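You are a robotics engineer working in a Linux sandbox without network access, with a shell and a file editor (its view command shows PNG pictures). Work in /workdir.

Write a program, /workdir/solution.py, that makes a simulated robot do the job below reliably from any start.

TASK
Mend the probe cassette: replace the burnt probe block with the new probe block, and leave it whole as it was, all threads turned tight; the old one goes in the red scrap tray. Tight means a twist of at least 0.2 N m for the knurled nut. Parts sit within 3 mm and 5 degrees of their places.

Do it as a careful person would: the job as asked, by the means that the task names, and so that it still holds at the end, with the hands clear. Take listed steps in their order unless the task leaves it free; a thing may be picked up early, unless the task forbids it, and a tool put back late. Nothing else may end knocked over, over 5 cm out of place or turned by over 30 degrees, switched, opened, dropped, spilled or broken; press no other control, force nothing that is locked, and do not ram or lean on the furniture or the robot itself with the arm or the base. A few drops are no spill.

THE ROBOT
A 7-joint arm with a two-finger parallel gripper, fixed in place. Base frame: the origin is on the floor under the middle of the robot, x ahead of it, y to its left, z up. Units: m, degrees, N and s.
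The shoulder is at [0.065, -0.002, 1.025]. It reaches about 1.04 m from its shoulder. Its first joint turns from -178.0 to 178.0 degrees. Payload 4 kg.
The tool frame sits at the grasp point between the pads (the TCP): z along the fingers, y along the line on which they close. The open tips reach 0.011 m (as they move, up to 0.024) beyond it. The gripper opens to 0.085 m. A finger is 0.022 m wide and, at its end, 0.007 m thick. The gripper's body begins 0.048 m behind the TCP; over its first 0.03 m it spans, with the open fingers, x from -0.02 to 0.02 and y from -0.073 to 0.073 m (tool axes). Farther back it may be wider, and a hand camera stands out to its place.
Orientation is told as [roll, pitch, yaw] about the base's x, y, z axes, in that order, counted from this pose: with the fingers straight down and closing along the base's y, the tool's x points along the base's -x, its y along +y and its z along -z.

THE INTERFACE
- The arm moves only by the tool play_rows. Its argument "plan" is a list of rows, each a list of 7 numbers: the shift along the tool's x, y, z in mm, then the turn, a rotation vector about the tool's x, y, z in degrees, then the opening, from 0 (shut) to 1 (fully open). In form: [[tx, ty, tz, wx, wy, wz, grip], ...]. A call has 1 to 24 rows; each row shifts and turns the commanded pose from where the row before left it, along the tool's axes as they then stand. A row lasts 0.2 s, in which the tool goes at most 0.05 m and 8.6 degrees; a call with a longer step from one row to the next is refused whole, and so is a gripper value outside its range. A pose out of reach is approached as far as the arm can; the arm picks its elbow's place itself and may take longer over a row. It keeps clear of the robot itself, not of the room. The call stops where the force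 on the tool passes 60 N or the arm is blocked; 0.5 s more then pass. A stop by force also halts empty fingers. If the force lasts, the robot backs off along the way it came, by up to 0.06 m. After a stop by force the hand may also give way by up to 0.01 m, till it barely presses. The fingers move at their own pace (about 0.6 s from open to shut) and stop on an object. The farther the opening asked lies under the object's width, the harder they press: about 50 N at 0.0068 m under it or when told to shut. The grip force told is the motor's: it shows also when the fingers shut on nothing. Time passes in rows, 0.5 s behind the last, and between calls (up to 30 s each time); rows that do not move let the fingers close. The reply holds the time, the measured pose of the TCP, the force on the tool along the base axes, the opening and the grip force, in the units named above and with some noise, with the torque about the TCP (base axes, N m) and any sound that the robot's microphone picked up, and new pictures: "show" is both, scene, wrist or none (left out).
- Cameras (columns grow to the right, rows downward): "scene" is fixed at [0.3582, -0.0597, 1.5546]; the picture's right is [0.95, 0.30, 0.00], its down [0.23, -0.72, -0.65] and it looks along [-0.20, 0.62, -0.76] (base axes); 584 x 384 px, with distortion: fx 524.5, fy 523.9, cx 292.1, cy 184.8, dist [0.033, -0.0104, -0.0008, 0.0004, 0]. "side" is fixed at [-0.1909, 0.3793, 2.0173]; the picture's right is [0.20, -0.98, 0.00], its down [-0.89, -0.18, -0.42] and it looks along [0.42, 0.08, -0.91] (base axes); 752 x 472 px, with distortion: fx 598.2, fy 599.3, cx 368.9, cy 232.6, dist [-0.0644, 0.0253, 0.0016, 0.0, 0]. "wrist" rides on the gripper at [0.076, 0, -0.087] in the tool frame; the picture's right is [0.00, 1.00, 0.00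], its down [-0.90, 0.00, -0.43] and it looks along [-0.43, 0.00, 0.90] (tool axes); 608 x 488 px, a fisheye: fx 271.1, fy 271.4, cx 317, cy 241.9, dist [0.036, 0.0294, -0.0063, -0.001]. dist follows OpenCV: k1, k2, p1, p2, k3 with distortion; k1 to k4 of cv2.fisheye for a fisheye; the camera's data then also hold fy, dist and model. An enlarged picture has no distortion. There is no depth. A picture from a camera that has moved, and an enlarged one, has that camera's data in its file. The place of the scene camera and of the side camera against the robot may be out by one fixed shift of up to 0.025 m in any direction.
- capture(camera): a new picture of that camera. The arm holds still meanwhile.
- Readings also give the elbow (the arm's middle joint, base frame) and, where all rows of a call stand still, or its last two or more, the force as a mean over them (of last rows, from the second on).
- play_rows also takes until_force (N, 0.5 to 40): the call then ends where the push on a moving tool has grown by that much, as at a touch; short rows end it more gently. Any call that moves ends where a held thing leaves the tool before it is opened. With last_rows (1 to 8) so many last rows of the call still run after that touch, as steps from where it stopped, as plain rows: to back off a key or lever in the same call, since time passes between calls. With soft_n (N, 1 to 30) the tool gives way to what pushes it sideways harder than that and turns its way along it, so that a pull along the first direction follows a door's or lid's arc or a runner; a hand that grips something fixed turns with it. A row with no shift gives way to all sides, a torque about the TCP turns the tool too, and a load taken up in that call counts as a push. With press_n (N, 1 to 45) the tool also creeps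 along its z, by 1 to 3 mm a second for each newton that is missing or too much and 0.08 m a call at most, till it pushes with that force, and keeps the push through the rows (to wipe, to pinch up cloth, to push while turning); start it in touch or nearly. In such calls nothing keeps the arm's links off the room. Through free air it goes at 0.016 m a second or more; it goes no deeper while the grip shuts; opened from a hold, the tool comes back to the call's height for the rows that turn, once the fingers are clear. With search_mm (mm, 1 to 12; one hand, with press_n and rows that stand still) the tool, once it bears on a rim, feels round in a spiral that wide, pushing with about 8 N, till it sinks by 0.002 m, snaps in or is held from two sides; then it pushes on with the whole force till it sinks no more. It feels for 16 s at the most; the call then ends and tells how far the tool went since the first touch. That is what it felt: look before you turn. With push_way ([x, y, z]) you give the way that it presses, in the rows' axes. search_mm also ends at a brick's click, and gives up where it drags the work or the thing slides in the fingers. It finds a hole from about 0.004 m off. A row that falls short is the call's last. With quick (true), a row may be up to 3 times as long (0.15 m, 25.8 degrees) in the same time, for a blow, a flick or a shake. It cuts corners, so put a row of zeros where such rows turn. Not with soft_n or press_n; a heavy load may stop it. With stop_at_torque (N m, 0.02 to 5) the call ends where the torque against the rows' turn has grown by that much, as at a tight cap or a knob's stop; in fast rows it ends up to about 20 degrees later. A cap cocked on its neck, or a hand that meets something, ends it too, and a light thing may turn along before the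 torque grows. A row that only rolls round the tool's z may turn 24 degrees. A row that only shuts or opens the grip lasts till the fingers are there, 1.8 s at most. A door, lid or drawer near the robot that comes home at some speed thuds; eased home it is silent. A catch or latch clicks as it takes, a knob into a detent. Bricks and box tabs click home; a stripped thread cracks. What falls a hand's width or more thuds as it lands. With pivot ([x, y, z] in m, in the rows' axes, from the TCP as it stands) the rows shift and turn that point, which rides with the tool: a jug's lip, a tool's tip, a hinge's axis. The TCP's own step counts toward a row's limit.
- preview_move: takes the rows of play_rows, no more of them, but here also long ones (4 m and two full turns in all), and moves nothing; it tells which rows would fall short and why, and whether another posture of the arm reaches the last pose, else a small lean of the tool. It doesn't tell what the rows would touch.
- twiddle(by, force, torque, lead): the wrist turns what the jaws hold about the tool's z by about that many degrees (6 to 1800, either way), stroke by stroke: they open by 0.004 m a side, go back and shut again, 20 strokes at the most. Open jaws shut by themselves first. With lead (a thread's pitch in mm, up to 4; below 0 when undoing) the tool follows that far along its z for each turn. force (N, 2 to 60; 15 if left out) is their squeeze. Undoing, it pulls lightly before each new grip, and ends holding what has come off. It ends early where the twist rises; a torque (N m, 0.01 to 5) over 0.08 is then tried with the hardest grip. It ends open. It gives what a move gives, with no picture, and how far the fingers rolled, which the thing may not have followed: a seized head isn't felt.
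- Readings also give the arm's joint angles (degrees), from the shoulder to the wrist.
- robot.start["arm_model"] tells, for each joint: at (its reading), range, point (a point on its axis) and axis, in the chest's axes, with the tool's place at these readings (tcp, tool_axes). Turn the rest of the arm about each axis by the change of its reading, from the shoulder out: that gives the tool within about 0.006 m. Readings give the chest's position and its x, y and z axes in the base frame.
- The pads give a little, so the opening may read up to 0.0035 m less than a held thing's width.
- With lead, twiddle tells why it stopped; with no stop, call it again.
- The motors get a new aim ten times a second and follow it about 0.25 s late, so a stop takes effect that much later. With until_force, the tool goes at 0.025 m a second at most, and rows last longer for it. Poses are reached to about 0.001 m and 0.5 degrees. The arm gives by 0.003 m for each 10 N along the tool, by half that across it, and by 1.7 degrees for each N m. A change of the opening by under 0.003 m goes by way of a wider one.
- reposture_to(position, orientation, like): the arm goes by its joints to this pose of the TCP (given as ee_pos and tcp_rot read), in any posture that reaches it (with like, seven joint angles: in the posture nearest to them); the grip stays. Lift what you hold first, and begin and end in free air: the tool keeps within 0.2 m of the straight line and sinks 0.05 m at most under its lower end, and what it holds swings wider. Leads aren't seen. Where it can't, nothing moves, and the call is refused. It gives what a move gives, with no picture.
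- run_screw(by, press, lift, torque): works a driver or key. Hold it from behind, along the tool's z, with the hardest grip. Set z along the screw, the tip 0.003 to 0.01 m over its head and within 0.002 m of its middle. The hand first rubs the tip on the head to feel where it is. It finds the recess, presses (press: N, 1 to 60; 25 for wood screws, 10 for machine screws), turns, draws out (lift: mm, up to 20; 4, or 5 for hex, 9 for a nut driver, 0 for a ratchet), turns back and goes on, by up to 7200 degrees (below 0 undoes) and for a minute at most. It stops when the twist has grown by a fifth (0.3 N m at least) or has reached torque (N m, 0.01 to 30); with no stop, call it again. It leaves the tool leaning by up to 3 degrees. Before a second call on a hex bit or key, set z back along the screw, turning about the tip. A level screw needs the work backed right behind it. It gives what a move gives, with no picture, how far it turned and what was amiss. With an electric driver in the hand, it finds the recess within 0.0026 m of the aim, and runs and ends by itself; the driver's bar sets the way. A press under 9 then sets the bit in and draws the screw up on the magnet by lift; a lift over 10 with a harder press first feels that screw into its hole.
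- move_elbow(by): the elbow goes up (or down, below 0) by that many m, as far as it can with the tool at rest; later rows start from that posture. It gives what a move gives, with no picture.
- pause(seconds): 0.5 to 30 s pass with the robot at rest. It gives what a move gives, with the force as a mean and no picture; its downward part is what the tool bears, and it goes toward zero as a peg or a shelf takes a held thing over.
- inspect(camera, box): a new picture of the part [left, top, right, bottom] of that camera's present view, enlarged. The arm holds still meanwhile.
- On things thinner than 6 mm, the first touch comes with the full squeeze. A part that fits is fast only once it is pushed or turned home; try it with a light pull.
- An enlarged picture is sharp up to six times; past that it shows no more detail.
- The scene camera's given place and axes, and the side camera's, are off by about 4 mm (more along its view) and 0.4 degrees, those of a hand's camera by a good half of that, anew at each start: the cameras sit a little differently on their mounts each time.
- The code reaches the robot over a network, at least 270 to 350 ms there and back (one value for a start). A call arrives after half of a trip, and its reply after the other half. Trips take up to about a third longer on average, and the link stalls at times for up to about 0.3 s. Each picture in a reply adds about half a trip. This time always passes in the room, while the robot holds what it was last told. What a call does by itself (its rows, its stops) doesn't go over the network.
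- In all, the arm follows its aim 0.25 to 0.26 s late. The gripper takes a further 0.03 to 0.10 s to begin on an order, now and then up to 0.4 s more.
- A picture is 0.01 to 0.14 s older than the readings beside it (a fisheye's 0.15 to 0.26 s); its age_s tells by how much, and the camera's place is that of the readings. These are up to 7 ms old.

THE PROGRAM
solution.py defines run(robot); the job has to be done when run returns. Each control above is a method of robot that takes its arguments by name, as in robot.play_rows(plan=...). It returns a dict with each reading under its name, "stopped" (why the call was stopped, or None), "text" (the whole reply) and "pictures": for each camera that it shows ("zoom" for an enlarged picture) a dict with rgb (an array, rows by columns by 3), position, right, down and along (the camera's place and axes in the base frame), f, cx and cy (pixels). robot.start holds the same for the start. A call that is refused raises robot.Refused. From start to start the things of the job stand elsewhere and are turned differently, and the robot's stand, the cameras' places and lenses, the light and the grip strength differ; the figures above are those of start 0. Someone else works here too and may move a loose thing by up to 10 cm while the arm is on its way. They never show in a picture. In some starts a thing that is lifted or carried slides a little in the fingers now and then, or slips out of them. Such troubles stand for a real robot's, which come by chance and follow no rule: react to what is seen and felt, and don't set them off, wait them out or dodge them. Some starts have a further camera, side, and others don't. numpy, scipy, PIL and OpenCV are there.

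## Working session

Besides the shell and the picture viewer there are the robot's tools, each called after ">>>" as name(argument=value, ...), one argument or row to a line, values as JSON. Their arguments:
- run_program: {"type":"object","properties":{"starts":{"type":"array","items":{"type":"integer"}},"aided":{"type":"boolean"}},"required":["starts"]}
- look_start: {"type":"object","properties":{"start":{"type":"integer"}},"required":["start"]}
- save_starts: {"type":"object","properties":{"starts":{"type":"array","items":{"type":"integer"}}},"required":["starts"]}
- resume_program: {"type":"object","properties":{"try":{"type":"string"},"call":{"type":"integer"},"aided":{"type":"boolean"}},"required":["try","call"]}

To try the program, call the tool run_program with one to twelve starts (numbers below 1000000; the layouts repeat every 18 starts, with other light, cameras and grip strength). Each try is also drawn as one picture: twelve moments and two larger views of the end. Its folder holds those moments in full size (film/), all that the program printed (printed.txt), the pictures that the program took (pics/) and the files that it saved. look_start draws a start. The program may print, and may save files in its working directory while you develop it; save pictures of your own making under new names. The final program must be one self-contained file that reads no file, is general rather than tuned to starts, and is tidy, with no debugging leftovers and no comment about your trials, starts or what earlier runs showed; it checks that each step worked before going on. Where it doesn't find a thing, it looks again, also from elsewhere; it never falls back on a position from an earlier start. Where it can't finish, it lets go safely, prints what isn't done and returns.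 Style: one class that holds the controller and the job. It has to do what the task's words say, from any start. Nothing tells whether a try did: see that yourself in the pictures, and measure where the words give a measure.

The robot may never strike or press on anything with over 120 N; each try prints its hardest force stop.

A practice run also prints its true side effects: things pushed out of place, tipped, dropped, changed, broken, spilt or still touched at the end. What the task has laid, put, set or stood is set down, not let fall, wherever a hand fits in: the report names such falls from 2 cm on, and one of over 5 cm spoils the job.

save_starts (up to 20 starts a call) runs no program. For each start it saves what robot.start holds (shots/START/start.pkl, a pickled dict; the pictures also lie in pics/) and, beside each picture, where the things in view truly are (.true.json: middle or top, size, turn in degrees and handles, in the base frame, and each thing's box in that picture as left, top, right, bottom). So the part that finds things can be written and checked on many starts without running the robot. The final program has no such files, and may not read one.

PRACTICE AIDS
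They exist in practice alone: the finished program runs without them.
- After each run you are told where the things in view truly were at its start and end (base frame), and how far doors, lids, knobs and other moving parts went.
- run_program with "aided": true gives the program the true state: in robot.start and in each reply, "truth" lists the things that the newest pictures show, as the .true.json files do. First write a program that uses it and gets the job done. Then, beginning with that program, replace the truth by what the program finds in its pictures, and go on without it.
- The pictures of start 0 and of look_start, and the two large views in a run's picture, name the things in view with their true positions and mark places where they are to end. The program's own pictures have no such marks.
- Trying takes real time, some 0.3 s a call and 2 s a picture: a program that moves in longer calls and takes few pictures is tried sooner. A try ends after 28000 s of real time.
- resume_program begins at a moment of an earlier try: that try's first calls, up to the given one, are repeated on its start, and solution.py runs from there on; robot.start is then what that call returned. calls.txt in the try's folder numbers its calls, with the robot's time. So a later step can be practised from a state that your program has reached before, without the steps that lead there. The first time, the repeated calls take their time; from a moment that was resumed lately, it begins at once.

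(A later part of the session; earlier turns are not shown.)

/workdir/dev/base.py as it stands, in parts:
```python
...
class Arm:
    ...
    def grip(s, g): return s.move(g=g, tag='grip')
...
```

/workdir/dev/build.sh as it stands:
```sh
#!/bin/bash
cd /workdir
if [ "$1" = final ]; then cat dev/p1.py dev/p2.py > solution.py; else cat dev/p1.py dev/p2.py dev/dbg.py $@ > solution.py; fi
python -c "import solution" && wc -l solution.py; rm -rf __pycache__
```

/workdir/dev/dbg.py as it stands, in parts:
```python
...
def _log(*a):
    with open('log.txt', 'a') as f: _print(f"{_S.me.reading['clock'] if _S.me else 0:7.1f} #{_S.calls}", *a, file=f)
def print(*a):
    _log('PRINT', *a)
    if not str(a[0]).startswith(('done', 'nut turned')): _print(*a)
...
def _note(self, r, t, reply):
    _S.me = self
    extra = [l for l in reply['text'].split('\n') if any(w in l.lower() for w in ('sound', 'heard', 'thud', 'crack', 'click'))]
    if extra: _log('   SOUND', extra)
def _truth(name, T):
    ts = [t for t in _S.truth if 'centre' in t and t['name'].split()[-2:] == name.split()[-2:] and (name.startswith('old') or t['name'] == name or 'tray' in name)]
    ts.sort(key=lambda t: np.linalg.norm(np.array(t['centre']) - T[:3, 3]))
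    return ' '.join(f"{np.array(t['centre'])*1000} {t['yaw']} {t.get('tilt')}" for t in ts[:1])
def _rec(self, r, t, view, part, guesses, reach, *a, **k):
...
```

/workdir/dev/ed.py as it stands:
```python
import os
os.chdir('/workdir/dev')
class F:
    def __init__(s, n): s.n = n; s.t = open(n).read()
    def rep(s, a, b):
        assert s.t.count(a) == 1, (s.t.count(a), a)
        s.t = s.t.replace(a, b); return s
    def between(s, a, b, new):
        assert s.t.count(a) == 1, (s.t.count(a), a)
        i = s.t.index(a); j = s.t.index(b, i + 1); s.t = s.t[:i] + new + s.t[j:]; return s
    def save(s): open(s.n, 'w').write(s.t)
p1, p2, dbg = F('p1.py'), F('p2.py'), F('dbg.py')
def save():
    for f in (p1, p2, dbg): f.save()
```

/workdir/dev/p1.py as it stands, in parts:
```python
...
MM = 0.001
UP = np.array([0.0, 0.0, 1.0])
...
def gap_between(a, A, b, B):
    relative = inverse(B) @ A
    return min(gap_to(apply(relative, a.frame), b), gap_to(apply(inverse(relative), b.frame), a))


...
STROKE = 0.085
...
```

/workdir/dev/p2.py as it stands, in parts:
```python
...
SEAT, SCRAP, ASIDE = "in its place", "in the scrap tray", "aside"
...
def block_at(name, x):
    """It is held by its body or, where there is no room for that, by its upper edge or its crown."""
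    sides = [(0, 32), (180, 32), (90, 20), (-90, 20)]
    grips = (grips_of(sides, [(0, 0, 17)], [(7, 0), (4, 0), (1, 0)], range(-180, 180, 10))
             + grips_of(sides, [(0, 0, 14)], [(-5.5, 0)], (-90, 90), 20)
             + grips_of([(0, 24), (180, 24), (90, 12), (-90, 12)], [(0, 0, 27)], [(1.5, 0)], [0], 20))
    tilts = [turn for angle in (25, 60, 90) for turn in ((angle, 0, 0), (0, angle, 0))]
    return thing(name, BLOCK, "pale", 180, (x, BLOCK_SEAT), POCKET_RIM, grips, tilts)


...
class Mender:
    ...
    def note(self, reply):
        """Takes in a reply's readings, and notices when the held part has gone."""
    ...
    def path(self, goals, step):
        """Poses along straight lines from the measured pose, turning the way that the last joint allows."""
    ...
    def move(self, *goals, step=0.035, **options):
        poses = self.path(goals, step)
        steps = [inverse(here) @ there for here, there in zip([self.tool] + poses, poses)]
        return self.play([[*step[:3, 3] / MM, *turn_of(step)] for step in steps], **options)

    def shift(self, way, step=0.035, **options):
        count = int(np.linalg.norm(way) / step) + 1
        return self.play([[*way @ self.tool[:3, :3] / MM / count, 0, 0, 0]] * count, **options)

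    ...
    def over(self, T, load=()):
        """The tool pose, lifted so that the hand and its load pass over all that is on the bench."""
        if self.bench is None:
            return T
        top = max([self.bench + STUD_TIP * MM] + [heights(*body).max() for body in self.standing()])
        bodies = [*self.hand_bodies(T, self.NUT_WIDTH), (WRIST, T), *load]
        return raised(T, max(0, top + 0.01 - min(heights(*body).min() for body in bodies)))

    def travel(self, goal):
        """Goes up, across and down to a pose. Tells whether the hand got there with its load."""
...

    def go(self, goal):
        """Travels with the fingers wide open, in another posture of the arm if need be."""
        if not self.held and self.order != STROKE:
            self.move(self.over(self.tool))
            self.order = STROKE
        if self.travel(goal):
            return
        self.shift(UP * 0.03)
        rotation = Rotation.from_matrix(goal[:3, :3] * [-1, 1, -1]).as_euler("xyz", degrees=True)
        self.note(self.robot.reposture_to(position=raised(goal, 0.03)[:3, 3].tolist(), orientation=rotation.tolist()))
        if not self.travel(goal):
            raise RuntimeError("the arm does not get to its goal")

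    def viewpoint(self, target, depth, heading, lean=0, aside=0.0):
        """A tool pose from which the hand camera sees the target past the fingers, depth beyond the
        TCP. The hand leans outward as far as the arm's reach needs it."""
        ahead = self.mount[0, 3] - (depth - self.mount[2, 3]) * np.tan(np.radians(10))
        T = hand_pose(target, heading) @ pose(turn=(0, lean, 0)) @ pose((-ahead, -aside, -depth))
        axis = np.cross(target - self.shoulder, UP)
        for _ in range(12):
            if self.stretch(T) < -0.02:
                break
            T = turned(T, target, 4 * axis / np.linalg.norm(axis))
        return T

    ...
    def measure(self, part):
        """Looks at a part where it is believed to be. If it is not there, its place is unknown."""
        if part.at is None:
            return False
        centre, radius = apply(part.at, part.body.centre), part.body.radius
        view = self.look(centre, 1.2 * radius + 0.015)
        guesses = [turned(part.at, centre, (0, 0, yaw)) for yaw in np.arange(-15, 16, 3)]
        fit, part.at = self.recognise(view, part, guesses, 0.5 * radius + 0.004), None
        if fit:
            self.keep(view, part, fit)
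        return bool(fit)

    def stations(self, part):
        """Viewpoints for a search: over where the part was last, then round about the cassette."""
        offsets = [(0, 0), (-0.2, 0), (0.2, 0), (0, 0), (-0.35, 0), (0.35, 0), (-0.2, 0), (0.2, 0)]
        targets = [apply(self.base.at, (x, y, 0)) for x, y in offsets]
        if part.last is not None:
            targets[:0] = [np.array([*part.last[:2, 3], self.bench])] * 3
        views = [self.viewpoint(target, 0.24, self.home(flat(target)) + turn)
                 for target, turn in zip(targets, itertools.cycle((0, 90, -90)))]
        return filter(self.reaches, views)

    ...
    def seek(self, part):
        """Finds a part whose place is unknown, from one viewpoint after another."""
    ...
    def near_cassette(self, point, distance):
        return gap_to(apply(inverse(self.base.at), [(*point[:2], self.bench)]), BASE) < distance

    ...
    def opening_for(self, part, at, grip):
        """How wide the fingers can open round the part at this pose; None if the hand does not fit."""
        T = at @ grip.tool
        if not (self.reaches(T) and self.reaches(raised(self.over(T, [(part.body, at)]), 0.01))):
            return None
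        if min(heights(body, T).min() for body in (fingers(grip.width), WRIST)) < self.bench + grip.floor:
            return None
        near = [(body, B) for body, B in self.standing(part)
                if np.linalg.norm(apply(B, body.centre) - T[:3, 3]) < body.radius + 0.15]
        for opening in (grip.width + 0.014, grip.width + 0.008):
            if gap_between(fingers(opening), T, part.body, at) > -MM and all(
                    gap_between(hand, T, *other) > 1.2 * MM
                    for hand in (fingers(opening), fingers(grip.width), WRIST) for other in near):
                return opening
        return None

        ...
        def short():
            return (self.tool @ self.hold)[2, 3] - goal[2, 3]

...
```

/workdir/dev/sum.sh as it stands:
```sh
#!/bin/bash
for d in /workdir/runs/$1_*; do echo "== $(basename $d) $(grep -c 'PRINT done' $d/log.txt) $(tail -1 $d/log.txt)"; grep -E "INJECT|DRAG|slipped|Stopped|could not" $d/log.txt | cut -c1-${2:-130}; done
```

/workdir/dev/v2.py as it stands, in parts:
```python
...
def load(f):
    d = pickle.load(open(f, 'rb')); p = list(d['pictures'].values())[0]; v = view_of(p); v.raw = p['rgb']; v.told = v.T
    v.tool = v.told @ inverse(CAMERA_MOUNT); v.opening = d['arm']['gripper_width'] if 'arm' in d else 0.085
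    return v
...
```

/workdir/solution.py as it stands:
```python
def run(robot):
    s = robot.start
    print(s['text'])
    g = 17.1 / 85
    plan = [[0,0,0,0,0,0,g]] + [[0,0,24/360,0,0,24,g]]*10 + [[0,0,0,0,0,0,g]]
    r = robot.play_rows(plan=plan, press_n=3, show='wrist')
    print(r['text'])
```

```bash
cd /workdir; python - <<'E'
import pickle,glob
for f in sorted(glob.glob('shots/*/start.pkl'), key=lambda f:int(f.split('/')[1])):
    s=pickle.load(open(f,'rb')); print(f.split('/')[1], s['joint angles'], s['ee_pos'], s['tcp_rot'], type(s['ee_pos']).__name__)
E
cd dev; python - <<'E'
from ed import *
p2.between("    def go(self, goal):", "    def viewpoint(", '''    def go(self, goal):
        """Travels with the fingers wide open. If the wrist has flipped over or the goal is not reached,
        the arm first returns, high over the bench, to the posture in which it began."""
        if self.order != STROKE:
            self.move(self.over(self.tool))
            self.order = STROKE
        first = self.robot.start
        if self.reading["joint angles"][5] * first["joint angles"][5] > 0 and self.travel(goal):
            return
        self.shift(UP * max(0, first["ee_pos"][2] - self.tool[2, 3]))
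        self.note(self.robot.reposture_to(position=first["ee_pos"], orientation=first["tcp_rot"],
                                          like=first["joint angles"]))
        if not self.travel(goal):
            raise RuntimeError("the arm does not get to its goal")

''')
p2.rep("for opening in (grip.width + 0.014, grip.width + 0.008):", "for opening in (grip.width + 0.016, grip.width + 0.008):")
p2.rep("[(0, 0, 27)], [(1.5, 0)], [0], 20))", "[(0, 0, 27)], [(0.5, 0)], (0, -10, 10), 20))")
p2.rep('''            if part.at is None:
                self.seek(part)
            if where == SCRAP''', '''            if part.at is None:
                self.seek(part)
                self.measure_around(part)
            if where == SCRAP''')
p2.rep('''    def stations(self, part):''', '''    def measure_around(self, part):
        """Looks again at the loose things beside a part, which it may have pushed as it fell."""
        for other in self.things:
            if (other is not part and other.at is not None and not self.near_cassette(other.at[:3, 3], 5 * MM)
                    and gap_between(part.body, part.at, other.body, other.at) < 0.02):
                self.measure(other)

    def stations(self, part):''')
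save()
E
cd ..; python - <<'E'
import pickle
s=pickle.load(open('/workdir/shots/17/start.pkl','rb'))
open('/workdir/solution.py','w').write(f'''
def run(robot):
    r = robot.play_rows(plan=[[0,0,-30,0,0,0,0.42]]*2 + [[0,0,-31,0,0,0,1]]*6)
    print(r['text'])
    r = robot.reposture_to(position={s['ee_pos']}, orientation={s['tcp_rot']}, like={s['joint angles']})
    print(r['text'])
''')
E
cat solution.py
```

```text
0 [68.6, 31.2, -79.7, 86.5, 30.7, 87.6, 32.0] [-0.1224, 0.3558, 1.0691] [0.0, 0.0, 0.0] list
1 [49.4, 16.4, 0.2, 91.3, -0.1, 72.3, 130.8] [0.3322, 0.3179, 1.0234] [0.0, 0.0, 0.0] list
2 [66.1, 13.3, -1.4, 82.7, 0.3, 84.0, 112.5] [0.2175, 0.3777, 1.0923] [0.0, 0.0, 0.0] list
3 [92.3, 21.8, -0.7, 83.7, 0.3, 74.5, 87.0] [0.0362, 0.4584, 1.022] [0.0, 0.0, 0.0] list
4 [55.9, 15.1, 1.3, 80.2, -0.3, 84.7, 125.4] [0.3016, 0.3473, 1.0926] [0.0, 0.0, 0.0] list
5 [68.3, 29.8, -78.4, 85.2, 29.2, 88.4, 34.2] [-0.1183, 0.3572, 1.0783] [0.0, 0.0, 0.0] list
6 [33.9, 30.9, -8.6, 69.9, 4.5, 79.4, 137.9] [0.4668, 0.3285, 1.0201] [0.1, -0.1, 0.0] list
7 [84.0, 20.5, 0.5, 86.4, 0.0, 72.9, 96.5] [0.1091, 0.4463, 1.0176] [0.1, -0.1, 0.0] list
8 [78.4, 18.3, 1.0, 77.4, -0.3, 84.3, 102.6] [0.1533, 0.4352, 1.0833] [0.0, 0.0, 0.0] list
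9 [65.7, 18.7, -0.7, 90.1, 0.2, 71.2, 113.6] [0.2336, 0.3965, 1.0124] [0.0, 0.0, 0.0] list
10 [81.3, 6.8, -0.5, 88.4, 0.1, 84.8, 98.2] [0.111, 0.3594, 1.1046] [0.0, 0.0, 0.0] list
11 [-47.0, 14.6, 0.3, 84.3, -0.1, 81.1, -132.7] [0.3442, -0.305, 1.0738] [0.0, 0.0, 0.0] list
12 [83.0, 18.4, 4.3, 78.4, -1.4, 83.2, 101.2] [0.1358, 0.4393, 1.0771] [0.0, 0.0, 0.0] list
13 [-1.4, 17.3, -37.6, 93.6, 10.9, 72.9, 141.8] [0.4135, 0.1813, 1.0264] [0.0, 0.0, 0.0] list
14 [85.9, 20.2, 0.3, 83.5, 0.0, 76.2, 94.4] [0.0929, 0.4499, 1.0358] [0.1, -0.1, 0.0] list
15 [98.3, 9.9, 0.0, 91.6, 0.0, 78.4, 81.7] [0.0037, 0.3764, 1.0668] [0.0, 0.0, 0.0] list
16 [53.7, 17.4, -1.0, 91.8, 0.3, 70.8, 125.2] [0.3046, 0.3445, 1.0137] [0.0, 0.0, 0.0] list
17 [43.8, 14.9, -3.1, 86.0, 0.8, 79.1, 133.1] [0.3478, 0.3008, 1.0626] [0.0, 0.0, 0.0] list

def run(robot):
    r = robot.play_rows(plan=[[0,0,-30,0,0,0,0.42]]*2 + [[0,0,-31,0,0,0,1]]*6)
    print(r['text'])
    r = robot.reposture_to(position=[0.3478, 0.3008, 1.0626], orientation=[0.0, 0.0, 0.0], like=[43.8, 14.9, -3.1, 86.0, 0.8, 79.1, 133.1])
    print(r['text'])
```

>>> resume_program(
  try="019_start17",
  call=617,
  aided=true,
)

```text
start 17: the program ran to its end; ended at 1170 s after 2 calls; force stops 0; side effects: none; picture: runs/021_start17/film.png
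truly, at the start (base frame, m): probe block middle [0.277, 0.625, 0.775], turned -45.0 degrees; probe block middle [0.328, 0.574, 0.775], turned -45.0 degrees; new probe block middle [0.073, 0.544, 0.761], turned 106.0 degrees; retainer plate middle [0.303, 0.6, 0.782], turned -45.0 degrees; guide plate middle [0.303, 0.6, 0.793], turned -45.0 degrees; knurled nut middle [0.25, 0.652, 0.799], turned -45.0 degrees; knurled nut middle [0.355, 0.547, 0.799], turned -45.0 degrees; burnt probe block middle [0.303, 0.6, 0.775], turned -45.0 degrees; red scrap tray top [0.515, 0.515, 0.744], turned -45.0 degrees; scrap tray middle [0.515, 0.515, 0.752], turned -45.0 degrees
truly, at the end (base frame, m): probe block middle [0.277, 0.625, 0.775], turned -45.0 degrees; probe block middle [0.328, 0.574, 0.775], turned -45.0 degrees; new probe block middle [0.303, 0.6, 0.775], turned 135.0 degrees; retainer plate middle [0.303, 0.6, 0.782], turned -45.0 degrees; guide plate middle [0.303, 0.601, 0.793], turned -45.0 degrees; knurled nut middle [0.167, 0.576, 0.749], turned 105.0 degrees; knurled nut middle [0.355, 0.547, 0.805], turned 90.0 degrees; burnt probe block middle [0.515, 0.515, 0.765], turned -135.0 degrees; red scrap tray top [0.515, 0.515, 0.744], turned -45.0 degrees; scrap tray middle [0.515, 0.515, 0.752], turned -45.0 degrees
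clock: 1158.1
ee_pos: [0.354, 0.546, 1.0663]
tcp_rot: [0.0, -0.2, 14.8]
force: [-0.5, -0.9, -0.7]
ft_torque: [0.01, 0.0, 0.0]
gripper_width: 0.0851
grip_force: 0.0
joint angles: [69.8, 48.8, 32.7, 30.1, 155.3, -104.4, -38.7]
elbow: [0.1765, 0.2973, 1.2997]
joints allow a turn about the tool's z of: [140.0, -220.0]
chest position: [-0.0002, 0.0001, 1.0249]
chest axes: [[1.0, 0.0, 0.0], [0.0, 1.0, -0.0001], [0.0, 0.0001, 1.0]]
clock: 1170.2
ee_pos: [0.3479, 0.3003, 1.0629]
tcp_rot: [-0.2, -0.1, -0.1]
force: [-0.9, -1.0, 0.6]
ft_torque: [0.01, 0.01, 0.01]
gripper_width: 0.0851
grip_force: 0.1
joint angles: [43.4, 15.0, -3.7, 85.9, 1.2, 79.2, 132.7]
elbow: [0.1427, 0.0696, 1.4292]
chest position: [-0.0002, -0.0, 1.0249]
chest axes: [[1.0, 0.0, 0.0], [0.0, 1.0, 0.0], [0.0, 0.0, 1.0]]
```

```bash
cd /workdir; python - <<'E'
import sys; sys.path.insert(0,'dev')
from ed import *
dbg.rep("    if extra: _log('   SOUND', extra)\n", "    if extra: _log('   SOUND', extra)\n    short = [l for l in reply['text'].split('\\n') if 'out of reach' in l]\n    if short: _log('   SHORT', short[0][:200], reply['joint angles'])\n")
save()
E
dev/build.sh
```

```text
1564 solution.py
```

>>> run_program(
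  starts=[108,109,110,111,112,113,114,115,116,117,118,119],
)

```text
start 108: the program ran to its end; ended at 1027 s after 504 calls; force stops 0; side effects: none; picture: runs/022_start108/film.png
truly, at the start (base frame, m): probe block middle [0.206, 0.554, 0.775], turned -45.0 degrees; probe block middle [0.257, 0.503, 0.775], turned -45.0 degrees; new probe block middle [0.105, 0.618, 0.761], turned 115.0 degrees; retainer plate middle [0.232, 0.529, 0.782], turned -45.0 degrees; guide plate middle [0.232, 0.529, 0.793], turned -45.0 degrees; knurled nut middle [0.18, 0.581, 0.799], turned -45.0 degrees; knurled nut middle [0.284, 0.477, 0.799], turned -45.0 degrees; burnt probe block middle [0.232, 0.529, 0.775], turned -45.0 degrees; red scrap tray top [0.444, 0.444, 0.744], turned -45.0 degrees
truly, at the end (base frame, m): probe block middle [0.206, 0.554, 0.775], turned -45.0 degrees; probe block middle [0.257, 0.503, 0.775], turned -45.0 degrees; new probe block middle [0.232, 0.529, 0.775], turned 135.0 degrees; retainer plate middle [0.232, 0.528, 0.782], turned -45.0 degrees; guide plate middle [0.232, 0.529, 0.793], turned -45.0 degrees; knurled nut middle [0.18, 0.581, 0.799], turned 144.0 degrees; knurled nut middle [0.284, 0.477, 0.799], turned 57.0 degrees; burnt probe block middle [0.444, 0.445, 0.765], turned -135.0 degrees; red scrap tray top [0.444, 0.444, 0.744], turned -45.0 degrees; scrap tray middle [0.444, 0.444, 0.752], turned -45.0 degrees; leaflet middle [0.467, 0.757, 0.873], turned -30.0 degrees; power relay middle [0.674, 0.2, 0.757], turned -55.0 degrees; power relay middle [0.723, 0.25, 0.757], turned -50.0 degrees; relay kit tray middle [0.759, 0.221, 0.746], turned -45.0 degrees; relay guard middle [0.81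, 0.272, 0.76], turned -43.0 degrees

start 109: the program ran to its end; ended at 1123 s after 542 calls; force stops 0; side effects: none; picture: runs/022_start109/film.png
truly, at the start (base frame, m): probe block middle [0.206, 0.554, 0.775], turned -45.0 degrees; probe block middle [0.257, 0.503, 0.775], turned -45.0 degrees; new probe block middle [0.251, 0.651, 0.761], turned -9.0 degrees; retainer plate middle [0.232, 0.529, 0.782], turned -45.0 degrees; guide plate middle [0.232, 0.529, 0.793], turned -45.0 degrees; knurled nut middle [0.18, 0.581, 0.799], turned -45.0 degrees; knurled nut middle [0.284, 0.477, 0.799], turned -45.0 degrees; burnt probe block middle [0.232, 0.529, 0.775], turned -45.0 degrees; red scrap tray top [0.444, 0.444, 0.744], turned -45.0 degrees; scrap tray middle [0.444, 0.444, 0.752], turned -45.0 degrees
truly, at the end (base frame, m): probe block middle [0.207, 0.554, 0.775], turned -45.0 degrees; probe block middle [0.258, 0.503, 0.775], turned -45.0 degrees; new probe block middle [0.232, 0.529, 0.775], turned 135.0 degrees; retainer plate middle [0.232, 0.528, 0.782], turned -45.0 degrees; guide plate middle [0.232, 0.528, 0.793], turned -45.0 degrees; knurled nut middle [0.18, 0.581, 0.799], turned 142.0 degrees; knurled nut middle [0.284, 0.477, 0.799], turned 176.0 degrees; burnt probe block middle [0.444, 0.444, 0.765], turned -135.0 degrees; red scrap tray top [0.444, 0.444, 0.744], turned -45.0 degrees; scrap tray middle [0.444, 0.444, 0.752], turned -45.0 degrees; leaflet middle [0.444, 0.735, 0.873], turned -51.0 degrees; power relay middle [0.674, 0.2, 0.757], turned -55.0 degrees; power relay middle [0.723, 0.25, 0.757], turned -50.0 degrees; relay kit tray middle [0.759, 0.221, 0.746], turned -45.0 degrees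; relay guard middle [0.81, 0.272, 0.76], turned -43.0 degrees

start 110: the program ran to its end; ended at 1046 s after 496 calls; force stops 0; side effects: none; picture: runs/022_start110/film.png
truly, at the start (base frame, m): probe block middle [0.277, 0.625, 0.775], turned -45.0 degrees; probe block middle [0.328, 0.574, 0.775], turned -45.0 degrees; new probe block middle [0.129, 0.638, 0.761], turned -113.0 degrees; retainer plate middle [0.303, 0.6, 0.782], turned -45.0 degrees; guide plate middle [0.303, 0.6, 0.793], turned -45.0 degrees; knurled nut middle [0.25, 0.652, 0.799], turned -45.0 degrees; knurled nut middle [0.355, 0.547, 0.799], turned -45.0 degrees; burnt probe block middle [0.303, 0.6, 0.775], turned -45.0 degrees; red scrap tray top [0.515, 0.515, 0.744], turned -45.0 degrees; power relay middle [0.745, 0.271, 0.757], turned -55.0 degrees; power relay middle [0.794, 0.32, 0.757], turned -50.0 degrees
truly, at the end (base frame, m): probe block middle [0.277, 0.625, 0.775], turned -45.0 degrees; probe block middle [0.328, 0.574, 0.775], turned -45.0 degrees; new probe block middle [0.302, 0.599, 0.775], turned -45.0 degrees; retainer plate middle [0.303, 0.599, 0.782], turned -45.0 degrees; guide plate middle [0.302, 0.6, 0.793], turned -45.0 degrees; knurled nut middle [0.25, 0.652, 0.799], turned 56.0 degrees; knurled nut middle [0.355, 0.547, 0.799], turned 174.0 degrees; burnt probe block middle [0.516, 0.518, 0.765], turned -134.0 degrees; red scrap tray top [0.515, 0.515, 0.744], turned -45.0 degrees; scrap tray middle [0.515, 0.515, 0.752], turned -45.0 degrees; leaflet middle [0.501, 0.789, 0.873], turned -45.0 degrees; power relay middle [0.745, 0.271, 0.757], turned -55.0 degrees; power relay middle [0.794, 0.32, 0.757],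 turned -50.0 degrees; relay kit tray middle [0.829, 0.292, 0.746], turned -45.0 degrees; relay guard middle [0.88, 0.343, 0.76], turned -43.0 degrees

start 111: the program ran to its end; ended at 1191 s after 579 calls; force stops 0; side effects: none; picture: runs/022_start111/film.png
truly, at the start (base frame, m): probe block middle [0.348, 0.554, 0.775], turned -45.0 degrees; probe block middle [0.399, 0.503, 0.775], turned -45.0 degrees; new probe block middle [0.355, 0.773, 0.761], turned 143.0 degrees; retainer plate middle [0.373, 0.529, 0.782], turned -45.0 degrees; guide plate middle [0.373, 0.529, 0.793], turned -45.0 degrees; knurled nut middle [0.321, 0.581, 0.799], turned -45.0 degrees; knurled nut middle [0.426, 0.477, 0.799], turned -45.0 degrees; burnt probe block middle [0.373, 0.529, 0.775], turned -45.0 degrees; red scrap tray top [0.585, 0.444, 0.744], turned -45.0 degrees; scrap tray middle [0.585, 0.444, 0.752], turned -45.0 degrees
truly, at the end (base frame, m): probe block middle [0.348, 0.554, 0.775], turned -45.0 degrees; probe block middle [0.399, 0.504, 0.775], turned -45.0 degrees; new probe block middle [0.373, 0.529, 0.775], turned -45.0 degrees; retainer plate middle [0.373, 0.529, 0.782], turned -45.0 degrees; guide plate middle [0.374, 0.529, 0.793], turned -45.0 degrees; knurled nut middle [0.321, 0.581, 0.799], turned 55.0 degrees; knurled nut middle [0.426, 0.477, 0.799], turned 24.0 degrees; burnt probe block middle [0.588, 0.444, 0.765], turned -135.0 degrees; red scrap tray top [0.585, 0.444, 0.744], turned -45.0 degrees; scrap tray middle [0.585, 0.444, 0.752], turned -45.0 degrees; leaflet middle [0.598, 0.761, 0.873], turned -39.0 degrees; power relay middle [0.815, 0.2, 0.757], turned -55.0 degrees; power relay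 middle [0.865, 0.25, 0.757], turned -50.0 degrees; relay kit tray middle [0.9, 0.221, 0.746], turned -45.0 degrees; relay guard middle [0.951, 0.272, 0.76], turned -43.0 degrees

start 112: the program ran to its end; ended at 1165 s after 574 calls; force stops 0; side effects: none; picture: runs/022_start112/film.png
truly, at the start (base frame, m): probe block middle [0.313, 0.519, 0.775], turned -45.0 degrees; probe block middle [0.363, 0.468, 0.775], turned -45.0 degrees; new probe block middle [0.435, 0.642, 0.761], turned 75.0 degrees; retainer plate middle [0.338, 0.494, 0.782], turned -45.0 degrees; guide plate middle [0.338, 0.494, 0.793], turned -45.0 degrees; knurled nut middle [0.286, 0.546, 0.799], turned -45.0 degrees; knurled nut middle [0.39, 0.441, 0.799], turned -45.0 degrees; burnt probe block middle [0.338, 0.494, 0.775], turned -45.0 degrees; red scrap tray top [0.55, 0.409, 0.744], turned -45.0 degrees
truly, at the end (base frame, m): probe block middle [0.312, 0.519, 0.775], turned -45.0 degrees; probe block middle [0.363, 0.468, 0.775], turned -45.0 degrees; new probe block middle [0.338, 0.493, 0.775], turned 135.0 degrees; retainer plate middle [0.337, 0.494, 0.782], turned -45.0 degrees; guide plate middle [0.337, 0.494, 0.793], turned -45.0 degrees; knurled nut middle [0.286, 0.546, 0.799], turned 178.0 degrees; knurled nut middle [0.39, 0.441, 0.799], turned 146.0 degrees; burnt probe block middle [0.552, 0.409, 0.765], turned -135.0 degrees; red scrap tray top [0.55, 0.409, 0.744], turned -45.0 degrees; scrap tray middle [0.55, 0.409, 0.752], turned -45.0 degrees; leaflet middle [0.581, 0.745, 0.873], turned -48.0 degrees; power relay middle [0.78, 0.165, 0.757], turned -55.0 degrees; power relay middle [0.829, 0.214, 0.757], turned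 -50.0 degrees; relay kit tray middle [0.865, 0.186, 0.746], turned -45.0 degrees; relay guard middle [0.916, 0.237, 0.76], turned -43.0 degrees

start 113: the program ran to its end; ended at 1125 s after 541 calls; force stops 0; side effects: none; picture: runs/022_start113/film.png
truly, at the start (base frame, m): probe block middle [0.206, 0.554, 0.775], turned -45.0 degrees; probe block middle [0.257, 0.503, 0.775], turned -45.0 degrees; new probe block middle [0.243, 0.72, 0.761], turned -170.0 degrees; retainer plate middle [0.232, 0.529, 0.782], turned -45.0 degrees; guide plate middle [0.232, 0.529, 0.793], turned -45.0 degrees; knurled nut middle [0.18, 0.581, 0.799], turned -45.0 degrees; knurled nut middle [0.284, 0.477, 0.799], turned -45.0 degrees; burnt probe block middle [0.232, 0.529, 0.775], turned -45.0 degrees; red scrap tray top [0.444, 0.444, 0.744], turned -45.0 degrees
truly, at the end (base frame, m): probe block middle [0.206, 0.554, 0.775], turned -45.0 degrees; probe block middle [0.257, 0.503, 0.775], turned -45.0 degrees; new probe block middle [0.232, 0.529, 0.775], turned -45.0 degrees; retainer plate middle [0.232, 0.528, 0.782], turned -45.0 degrees; guide plate middle [0.233, 0.529, 0.793], turned -45.0 degrees; knurled nut middle [0.18, 0.581, 0.799], turned 27.0 degrees; knurled nut middle [0.284, 0.477, 0.799], turned 176.0 degrees; burnt probe block middle [0.445, 0.446, 0.765], turned -135.0 degrees; red scrap tray top [0.444, 0.444, 0.744], turned -45.0 degrees; scrap tray middle [0.444, 0.444, 0.752], turned -45.0 degrees; leaflet middle [0.438, 0.728, 0.873], turned -45.0 degrees; power relay middle [0.674, 0.2, 0.757], turned -55.0 degrees; power relay middle [0.723, 0.25, 0.757], turned -50.0 degrees; relay kit tray middle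 [0.759, 0.221, 0.746], turned -45.0 degrees; relay guard middle [0.81, 0.272, 0.76], turned -43.0 degrees

start 114: the program ran to its end; ended at 1151 s after 546 calls; force stops 0; side effects: none; picture: runs/022_start114/film.png
truly, at the start (base frame, m): probe block middle [0.277, 0.554, 0.775], turned -45.0 degrees; probe block middle [0.328, 0.503, 0.775], turned -45.0 degrees; new probe block middle [0.348, 0.663, 0.761], turned 114.0 degrees; retainer plate middle [0.303, 0.529, 0.782], turned -45.0 degrees; guide plate middle [0.303, 0.529, 0.793], turned -45.0 degrees; knurled nut middle [0.25, 0.581, 0.799], turned -45.0 degrees; knurled nut middle [0.355, 0.477, 0.799], turned -45.0 degrees; burnt probe block middle [0.303, 0.529, 0.775], turned -45.0 degrees; red scrap tray top [0.515, 0.444, 0.744], turned -45.0 degrees; scrap tray middle [0.515, 0.444, 0.752], turned -45.0 degrees
truly, at the end (base frame, m): probe block middle [0.277, 0.555, 0.775], turned -45.0 degrees; probe block middle [0.328, 0.504, 0.775], turned -45.0 degrees; new probe block middle [0.303, 0.529, 0.775], turned 135.0 degrees; retainer plate middle [0.302, 0.53, 0.782], turned -45.0 degrees; guide plate middle [0.303, 0.529, 0.793], turned -45.0 degrees; knurled nut middle [0.25, 0.581, 0.799], turned 56.0 degrees; knurled nut middle [0.355, 0.477, 0.799], turned 29.0 degrees; burnt probe block middle [0.518, 0.445, 0.765], turned -135.0 degrees; red scrap tray top [0.515, 0.444, 0.744], turned -45.0 degrees; scrap tray middle [0.515, 0.444, 0.752], turned -45.0 degrees; leaflet middle [0.517, 0.748, 0.873], turned -52.0 degrees; power relay middle [0.745, 0.2, 0.757], turned -55.0 degrees; power relay middle [0.794, 0.25, 0.757], turned -50.0 degrees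; relay kit tray middle [0.829, 0.221, 0.746], turned -45.0 degrees; relay guard middle [0.88, 0.272, 0.76], turned -43.0 degrees
the retainer plate slipped out of the fingers

start 115: the program ran to its end; ended at 1045 s after 485 calls; force stops 0; side effects: none; picture: runs/022_start115/film.png
truly, at the start (base frame, m): probe block middle [0.348, 0.554, 0.775], turned -45.0 degrees; probe block middle [0.399, 0.503, 0.775], turned -45.0 degrees; new probe block middle [0.333, 0.481, 0.761], turned 141.0 degrees; retainer plate middle [0.373, 0.529, 0.782], turned -45.0 degrees; guide plate middle [0.373, 0.529, 0.793], turned -45.0 degrees; knurled nut middle [0.321, 0.581, 0.799], turned -45.0 degrees; knurled nut middle [0.426, 0.477, 0.799], turned -45.0 degrees; burnt probe block middle [0.373, 0.529, 0.775], turned -45.0 degrees; red scrap tray top [0.585, 0.444, 0.744], turned -45.0 degrees; scrap tray middle [0.585, 0.444, 0.752], turned -45.0 degrees
truly, at the end (base frame, m): probe block middle [0.348, 0.554, 0.775], turned -45.0 degrees; probe block middle [0.399, 0.503, 0.775], turned -45.0 degrees; new probe block middle [0.373, 0.529, 0.775], turned 136.0 degrees; retainer plate middle [0.374, 0.529, 0.782], turned -45.0 degrees; guide plate middle [0.374, 0.529, 0.793], turned -45.0 degrees; knurled nut middle [0.321, 0.581, 0.799], turned 175.0 degrees; knurled nut middle [0.426, 0.477, 0.799], turned 28.0 degrees; burnt probe block middle [0.587, 0.446, 0.765], turned -135.0 degrees; red scrap tray top [0.585, 0.444, 0.744], turned -45.0 degrees; scrap tray middle [0.585, 0.444, 0.752], turned -45.0 degrees; leaflet middle [0.58, 0.724, 0.873], turned -51.0 degrees; power relay middle [0.815, 0.2, 0.757], turned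 -55.0 degrees; power relay middle [0.865, 0.25, 0.757], turned -50.0 degrees; relay kit tray middle [0.9, 0.221, 0.746], turned -45.0 degrees; relay guard middle [0.951, 0.272, 0.76], turned -43.0 degrees

start 116: the program ran to its end; ended at 1092 s after 565 calls; force stops 0; side effects: none; picture: runs/022_start116/film.png
truly, at the start (base frame, m): probe block middle [0.488, 0.296, 0.775], turned -90.0 degrees; probe block middle [0.488, 0.224, 0.775], turned -90.0 degrees; new probe block middle [0.443, 0.413, 0.761], turned -52.0 degrees; retainer plate middle [0.488, 0.26, 0.782], turned -90.0 degrees; guide plate middle [0.488, 0.26, 0.793], turned -90.0 degrees; knurled nut middle [0.488, 0.334, 0.799], turned -90.0 degrees; knurled nut middle [0.488, 0.186, 0.799], turned -90.0 degrees; burnt probe block middle [0.488, 0.26, 0.775], turned -90.0 degrees; red scrap tray top [0.578, 0.05, 0.744], turned -90.0 degrees
truly, at the end (base frame, m): probe block middle [0.488, 0.296, 0.775], turned -90.0 degrees; probe block middle [0.488, 0.224, 0.775], turned -90.0 degrees; new probe block middle [0.488, 0.26, 0.775], turned -90.0 degrees; retainer plate middle [0.488, 0.259, 0.782], turned -90.0 degrees; guide plate middle [0.489, 0.261, 0.793], turned -90.0 degrees; knurled nut middle [0.488, 0.334, 0.799], turned -25.0 degrees; knurled nut middle [0.488, 0.186, 0.799], turned 125.0 degrees; burnt probe block middle [0.578, 0.05, 0.765], turned -180.0 degrees; red scrap tray top [0.578, 0.05, 0.744], turned -90.0 degrees; scrap tray middle [0.578, 0.05, 0.752], turned -90.0 degrees; leaflet middle [0.79, 0.266, 0.873], turned -97.0 degrees; power relay middle [0.568, -0.285, 0.757], turned -100.0 degrees; power relay middle [0.638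, -0.285, 0.757], turned -95.0 degrees; relay kit tray middle [0.643, -0.33, 0.746], turned -90.0 degrees; relay guard middle [0.715, -0.33, 0.76], turned -88.0 degrees

start 117: the program ran to its end; ended at 1149 s after 539 calls; force stops 0; side effects: none; picture: runs/022_start117/film.png
truly, at the start (base frame, m): probe block middle [0.348, 0.625, 0.775], turned -45.0 degrees; probe block middle [0.399, 0.574, 0.775], turned -45.0 degrees; new probe block middle [0.235, 0.549, 0.761], turned -95.0 degrees; retainer plate middle [0.373, 0.6, 0.782], turned -45.0 degrees; guide plate middle [0.373, 0.6, 0.793], turned -45.0 degrees; knurled nut middle [0.321, 0.652, 0.799], turned -45.0 degrees; knurled nut middle [0.426, 0.547, 0.799], turned -45.0 degrees; burnt probe block middle [0.373, 0.6, 0.775], turned -45.0 degrees; red scrap tray top [0.585, 0.515, 0.744], turned -45.0 degrees
truly, at the end (base frame, m): probe block middle [0.348, 0.625, 0.775], turned -45.0 degrees; probe block middle [0.399, 0.574, 0.775], turned -45.0 degrees; new probe block middle [0.374, 0.6, 0.775], turned -46.0 degrees; retainer plate middle [0.374, 0.6, 0.782], turned -45.0 degrees; guide plate middle [0.374, 0.6, 0.793], turned -45.0 degrees; knurled nut middle [0.321, 0.652, 0.799], turned 55.0 degrees; knurled nut middle [0.426, 0.547, 0.799], turned 144.0 degrees; burnt probe block middle [0.572, 0.502, 0.765], turned -135.0 degrees; red scrap tray top [0.585, 0.515, 0.744], turned -45.0 degrees; scrap tray middle [0.585, 0.515, 0.752], turned -45.0 degrees; leaflet middle [0.581, 0.804, 0.873], turned -52.0 degrees; power relay middle [0.815, 0.271, 0.757], turned -55.0 degrees; power relay middle [0.865, 0.32, 0.757], turned -50.0 degrees; relay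 kit tray middle [0.9, 0.292, 0.746], turned -45.0 degrees; relay guard middle [0.951, 0.343, 0.76], turned -43.0 degrees

start 118: the program ran to its end; ended at 1178 s after 602 calls; force stops 0; side effects: none; picture: runs/022_start118/film.png
truly, at the start (base frame, m): probe block middle [0.206, 0.554, 0.775], turned -45.0 degrees; probe block middle [0.257, 0.503, 0.775], turned -45.0 degrees; new probe block middle [0.295, 0.646, 0.761], turned -165.0 degrees; retainer plate middle [0.232, 0.529, 0.782], turned -45.0 degrees; guide plate middle [0.232, 0.529, 0.793], turned -45.0 degrees; knurled nut middle [0.18, 0.581, 0.799], turned -45.0 degrees; knurled nut middle [0.284, 0.477, 0.799], turned -45.0 degrees; burnt probe block middle [0.232, 0.529, 0.775], turned -45.0 degrees; red scrap tray top [0.444, 0.444, 0.744], turned -45.0 degrees
truly, at the end (base frame, m): probe block middle [0.207, 0.554, 0.775], turned -45.0 degrees; probe block middle [0.257, 0.503, 0.775], turned -45.0 degrees; new probe block middle [0.232, 0.529, 0.775], turned -45.0 degrees; retainer plate middle [0.232, 0.528, 0.782], turned -45.0 degrees; guide plate middle [0.231, 0.529, 0.793], turned -45.0 degrees; knurled nut middle [0.18, 0.581, 0.799], turned 27.0 degrees; knurled nut middle [0.284, 0.477, 0.799], turned 179.0 degrees; burnt probe block middle [0.444, 0.444, 0.765], turned -135.0 degrees; red scrap tray top [0.444, 0.444, 0.744], turned -45.0 degrees; scrap tray middle [0.444, 0.444, 0.752], turned -45.0 degrees; leaflet middle [0.444, 0.733, 0.873], turned -41.0 degrees; power relay middle [0.674, 0.2, 0.757], turned -55.0 degrees; power relay middle [0.723, 0.25, 0.757], turned -50.0 degrees; relay kit tray middle [0.759, 0.221, 0.746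], turned -45.0 degrees; relay guard middle [0.81, 0.272, 0.76], turned -43.0 degrees
the retainer plate slipped out of the fingers
the retainer plate slipped out of the fingers

start 119: the program ran to its end; ended at 1269 s after 637 calls; force stops 0; side effects: none; picture: runs/022_start119/film.png
truly, at the start (base frame, m): probe block middle [0.488, 0.096, 0.775], turned -90.0 degrees; probe block middle [0.488, 0.024, 0.775], turned -90.0 degrees; new probe block middle [0.628, 0.099, 0.761], turned -76.0 degrees; retainer plate middle [0.488, 0.06, 0.782], turned -90.0 degrees; guide plate middle [0.488, 0.06, 0.793], turned -90.0 degrees; knurled nut middle [0.488, 0.134, 0.799], turned -90.0 degrees; knurled nut middle [0.488, -0.014, 0.799], turned -90.0 degrees; burnt probe block middle [0.488, 0.06, 0.775], turned -90.0 degrees; red scrap tray top [0.578, -0.15, 0.744], turned -90.0 degrees
truly, at the end (base frame, m): probe block middle [0.488, 0.096, 0.775], turned -90.0 degrees; probe block middle [0.488, 0.024, 0.775], turned -90.0 degrees; new probe block middle [0.488, 0.06, 0.775], turned 90.0 degrees; retainer plate middle [0.488, 0.06, 0.782], turned -90.0 degrees; guide plate middle [0.488, 0.06, 0.793], turned -90.0 degrees; knurled nut middle [0.488, 0.134, 0.799], turned 13.0 degrees; knurled nut middle [0.488, -0.014, 0.799], turned 127.0 degrees; burnt probe block middle [0.58, -0.151, 0.765], turned 150.0 degrees; red scrap tray top [0.578, -0.15, 0.744], turned -90.0 degrees; scrap tray middle [0.578, -0.15, 0.752], turned -90.0 degrees; leaflet middle [0.804, 0.061, 0.873], turned -96.0 degrees; power relay middle [0.568, -0.485, 0.757], turned -100.0 degrees; power relay middle [0.638, -0.485, 0.757], turned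 -95.0 degrees; relay kit tray middle [0.643, -0.53, 0.746], turned -90.0 degrees; relay guard middle [0.715, -0.53, 0.76], turned -88.0 degrees
the new probe block slipped out of the fingers
the retainer plate slipped out of the fingers
```

```bash
cd /workdir && dev/sum.sh 022 2>&1 | head -150; grep "nut turned\|SHORT" runs/022_*/log.txt | head -60
```

```text
== 022_start108 13  1026.8 #504 END real 826
== 022_start109 13  1123.0 #542 END real 913
== 022_start110 13  1045.6 #496 END real 859
== 022_start111 13  1190.4 #579 END real 978
== 022_start112 13  1164.9 #574 END real 942
== 022_start113 13  1124.8 #541 END real 859
== 022_start114 13  1151.3 #546 END real 919
  451.7 #193 PRINT the retainer plate slipped out of the fingers
== 022_start115 13  1045.2 #485 END real 860
== 022_start116 13  1092.0 #565 END real 890
== 022_start117 13  1149.1 #539 END real 923
== 022_start118 13  1178.0 #602 END real 979
  404.3 #185 PRINT the retainer plate slipped out of the fingers
  624.0 #314 PRINT the retainer plate slipped out of the fingers
== 022_start119 13  1268.4 #637 END real 1059
  518.3 #248 PRINT the new probe block slipped out of the fingers
  737.8 #358 PRINT the retainer plate slipped out of the fingers
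runs/022_start108/log.txt:  816.2 #398 PRINT nut turned to 0.37 N m
runs/022_start108/log.txt: 1000.6 #483 PRINT nut turned to 0.45 N m
runs/022_start109/log.txt:  880.0 #418 PRINT nut turned to 0.39 N m
runs/022_start109/log.txt: 1094.1 #521 PRINT nut turned to 0.47 N m
runs/022_start110/log.txt:  847.7 #403 PRINT nut turned to 0.42 N m
runs/022_start110/log.txt: 1020.8 #475 PRINT nut turned to 0.36 N m
runs/022_start111/log.txt:  988.8 #483 PRINT nut turned to 0.40 N m
runs/022_start111/log.txt: 1163.1 #558 PRINT nut turned to 0.38 N m
runs/022_start112/log.txt:  953.9 #469 PRINT nut turned to 0.42 N m
runs/022_start112/log.txt: 1137.4 #553 PRINT nut turned to 0.39 N m
runs/022_start113/log.txt:  900.4 #432 PRINT nut turned to 0.39 N m
runs/022_start113/log.txt: 1092.5 #518 PRINT nut turned to 0.37 N m
runs/022_start114/log.txt:  933.3 #442 PRINT nut turned to 0.37 N m
runs/022_start114/log.txt: 1122.2 #525 PRINT nut turned to 0.36 N m
runs/022_start115/log.txt:  847.0 #389 PRINT nut turned to 0.40 N m
runs/022_start115/log.txt: 1020.1 #464 PRINT nut turned to 0.40 N m
runs/022_start116/log.txt:  846.9 #430 PRINT nut turned to 0.41 N m
runs/022_start116/log.txt: 1064.2 #544 PRINT nut turned to 0.37 N m
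runs/022_start117/log.txt:  513.1 #227    SHORT out of reach, approached as far as the arm can: row 9 (row 9: joint 4 at its end (1 is at the shoulder); short by 0.006 m and 0.0 degrees) [60.6, 83.1, -32.7, 2.3, 32.6, 94.8, 72.6]
runs/022_start117/log.txt:  514.5 #228    SHORT out of reach, approached as far as the arm can: row 2 (row 2: joint 4 at its end (1 is at the shoulder); short by 0.009 m and 3.0 degrees) [60.3, 83.5, -32.5, 1.1, 32.5, 95.0, 70.1]
runs/022_start117/log.txt:  920.8 #430 PRINT nut turned to 0.36 N m
runs/022_start117/log.txt: 1116.6 #516 PRINT nut turned to 0.45 N m
runs/022_start118/log.txt:  979.3 #504 PRINT nut turned to 0.36 N m
runs/022_start118/log.txt: 1151.7 #581 PRINT nut turned to 0.42 N m
runs/022_start119/log.txt: 1076.8 #541 PRINT nut turned to 0.39 N m
runs/022_start119/log.txt: 1243.4 #616 PRINT nut turned to 0.37 N m
```

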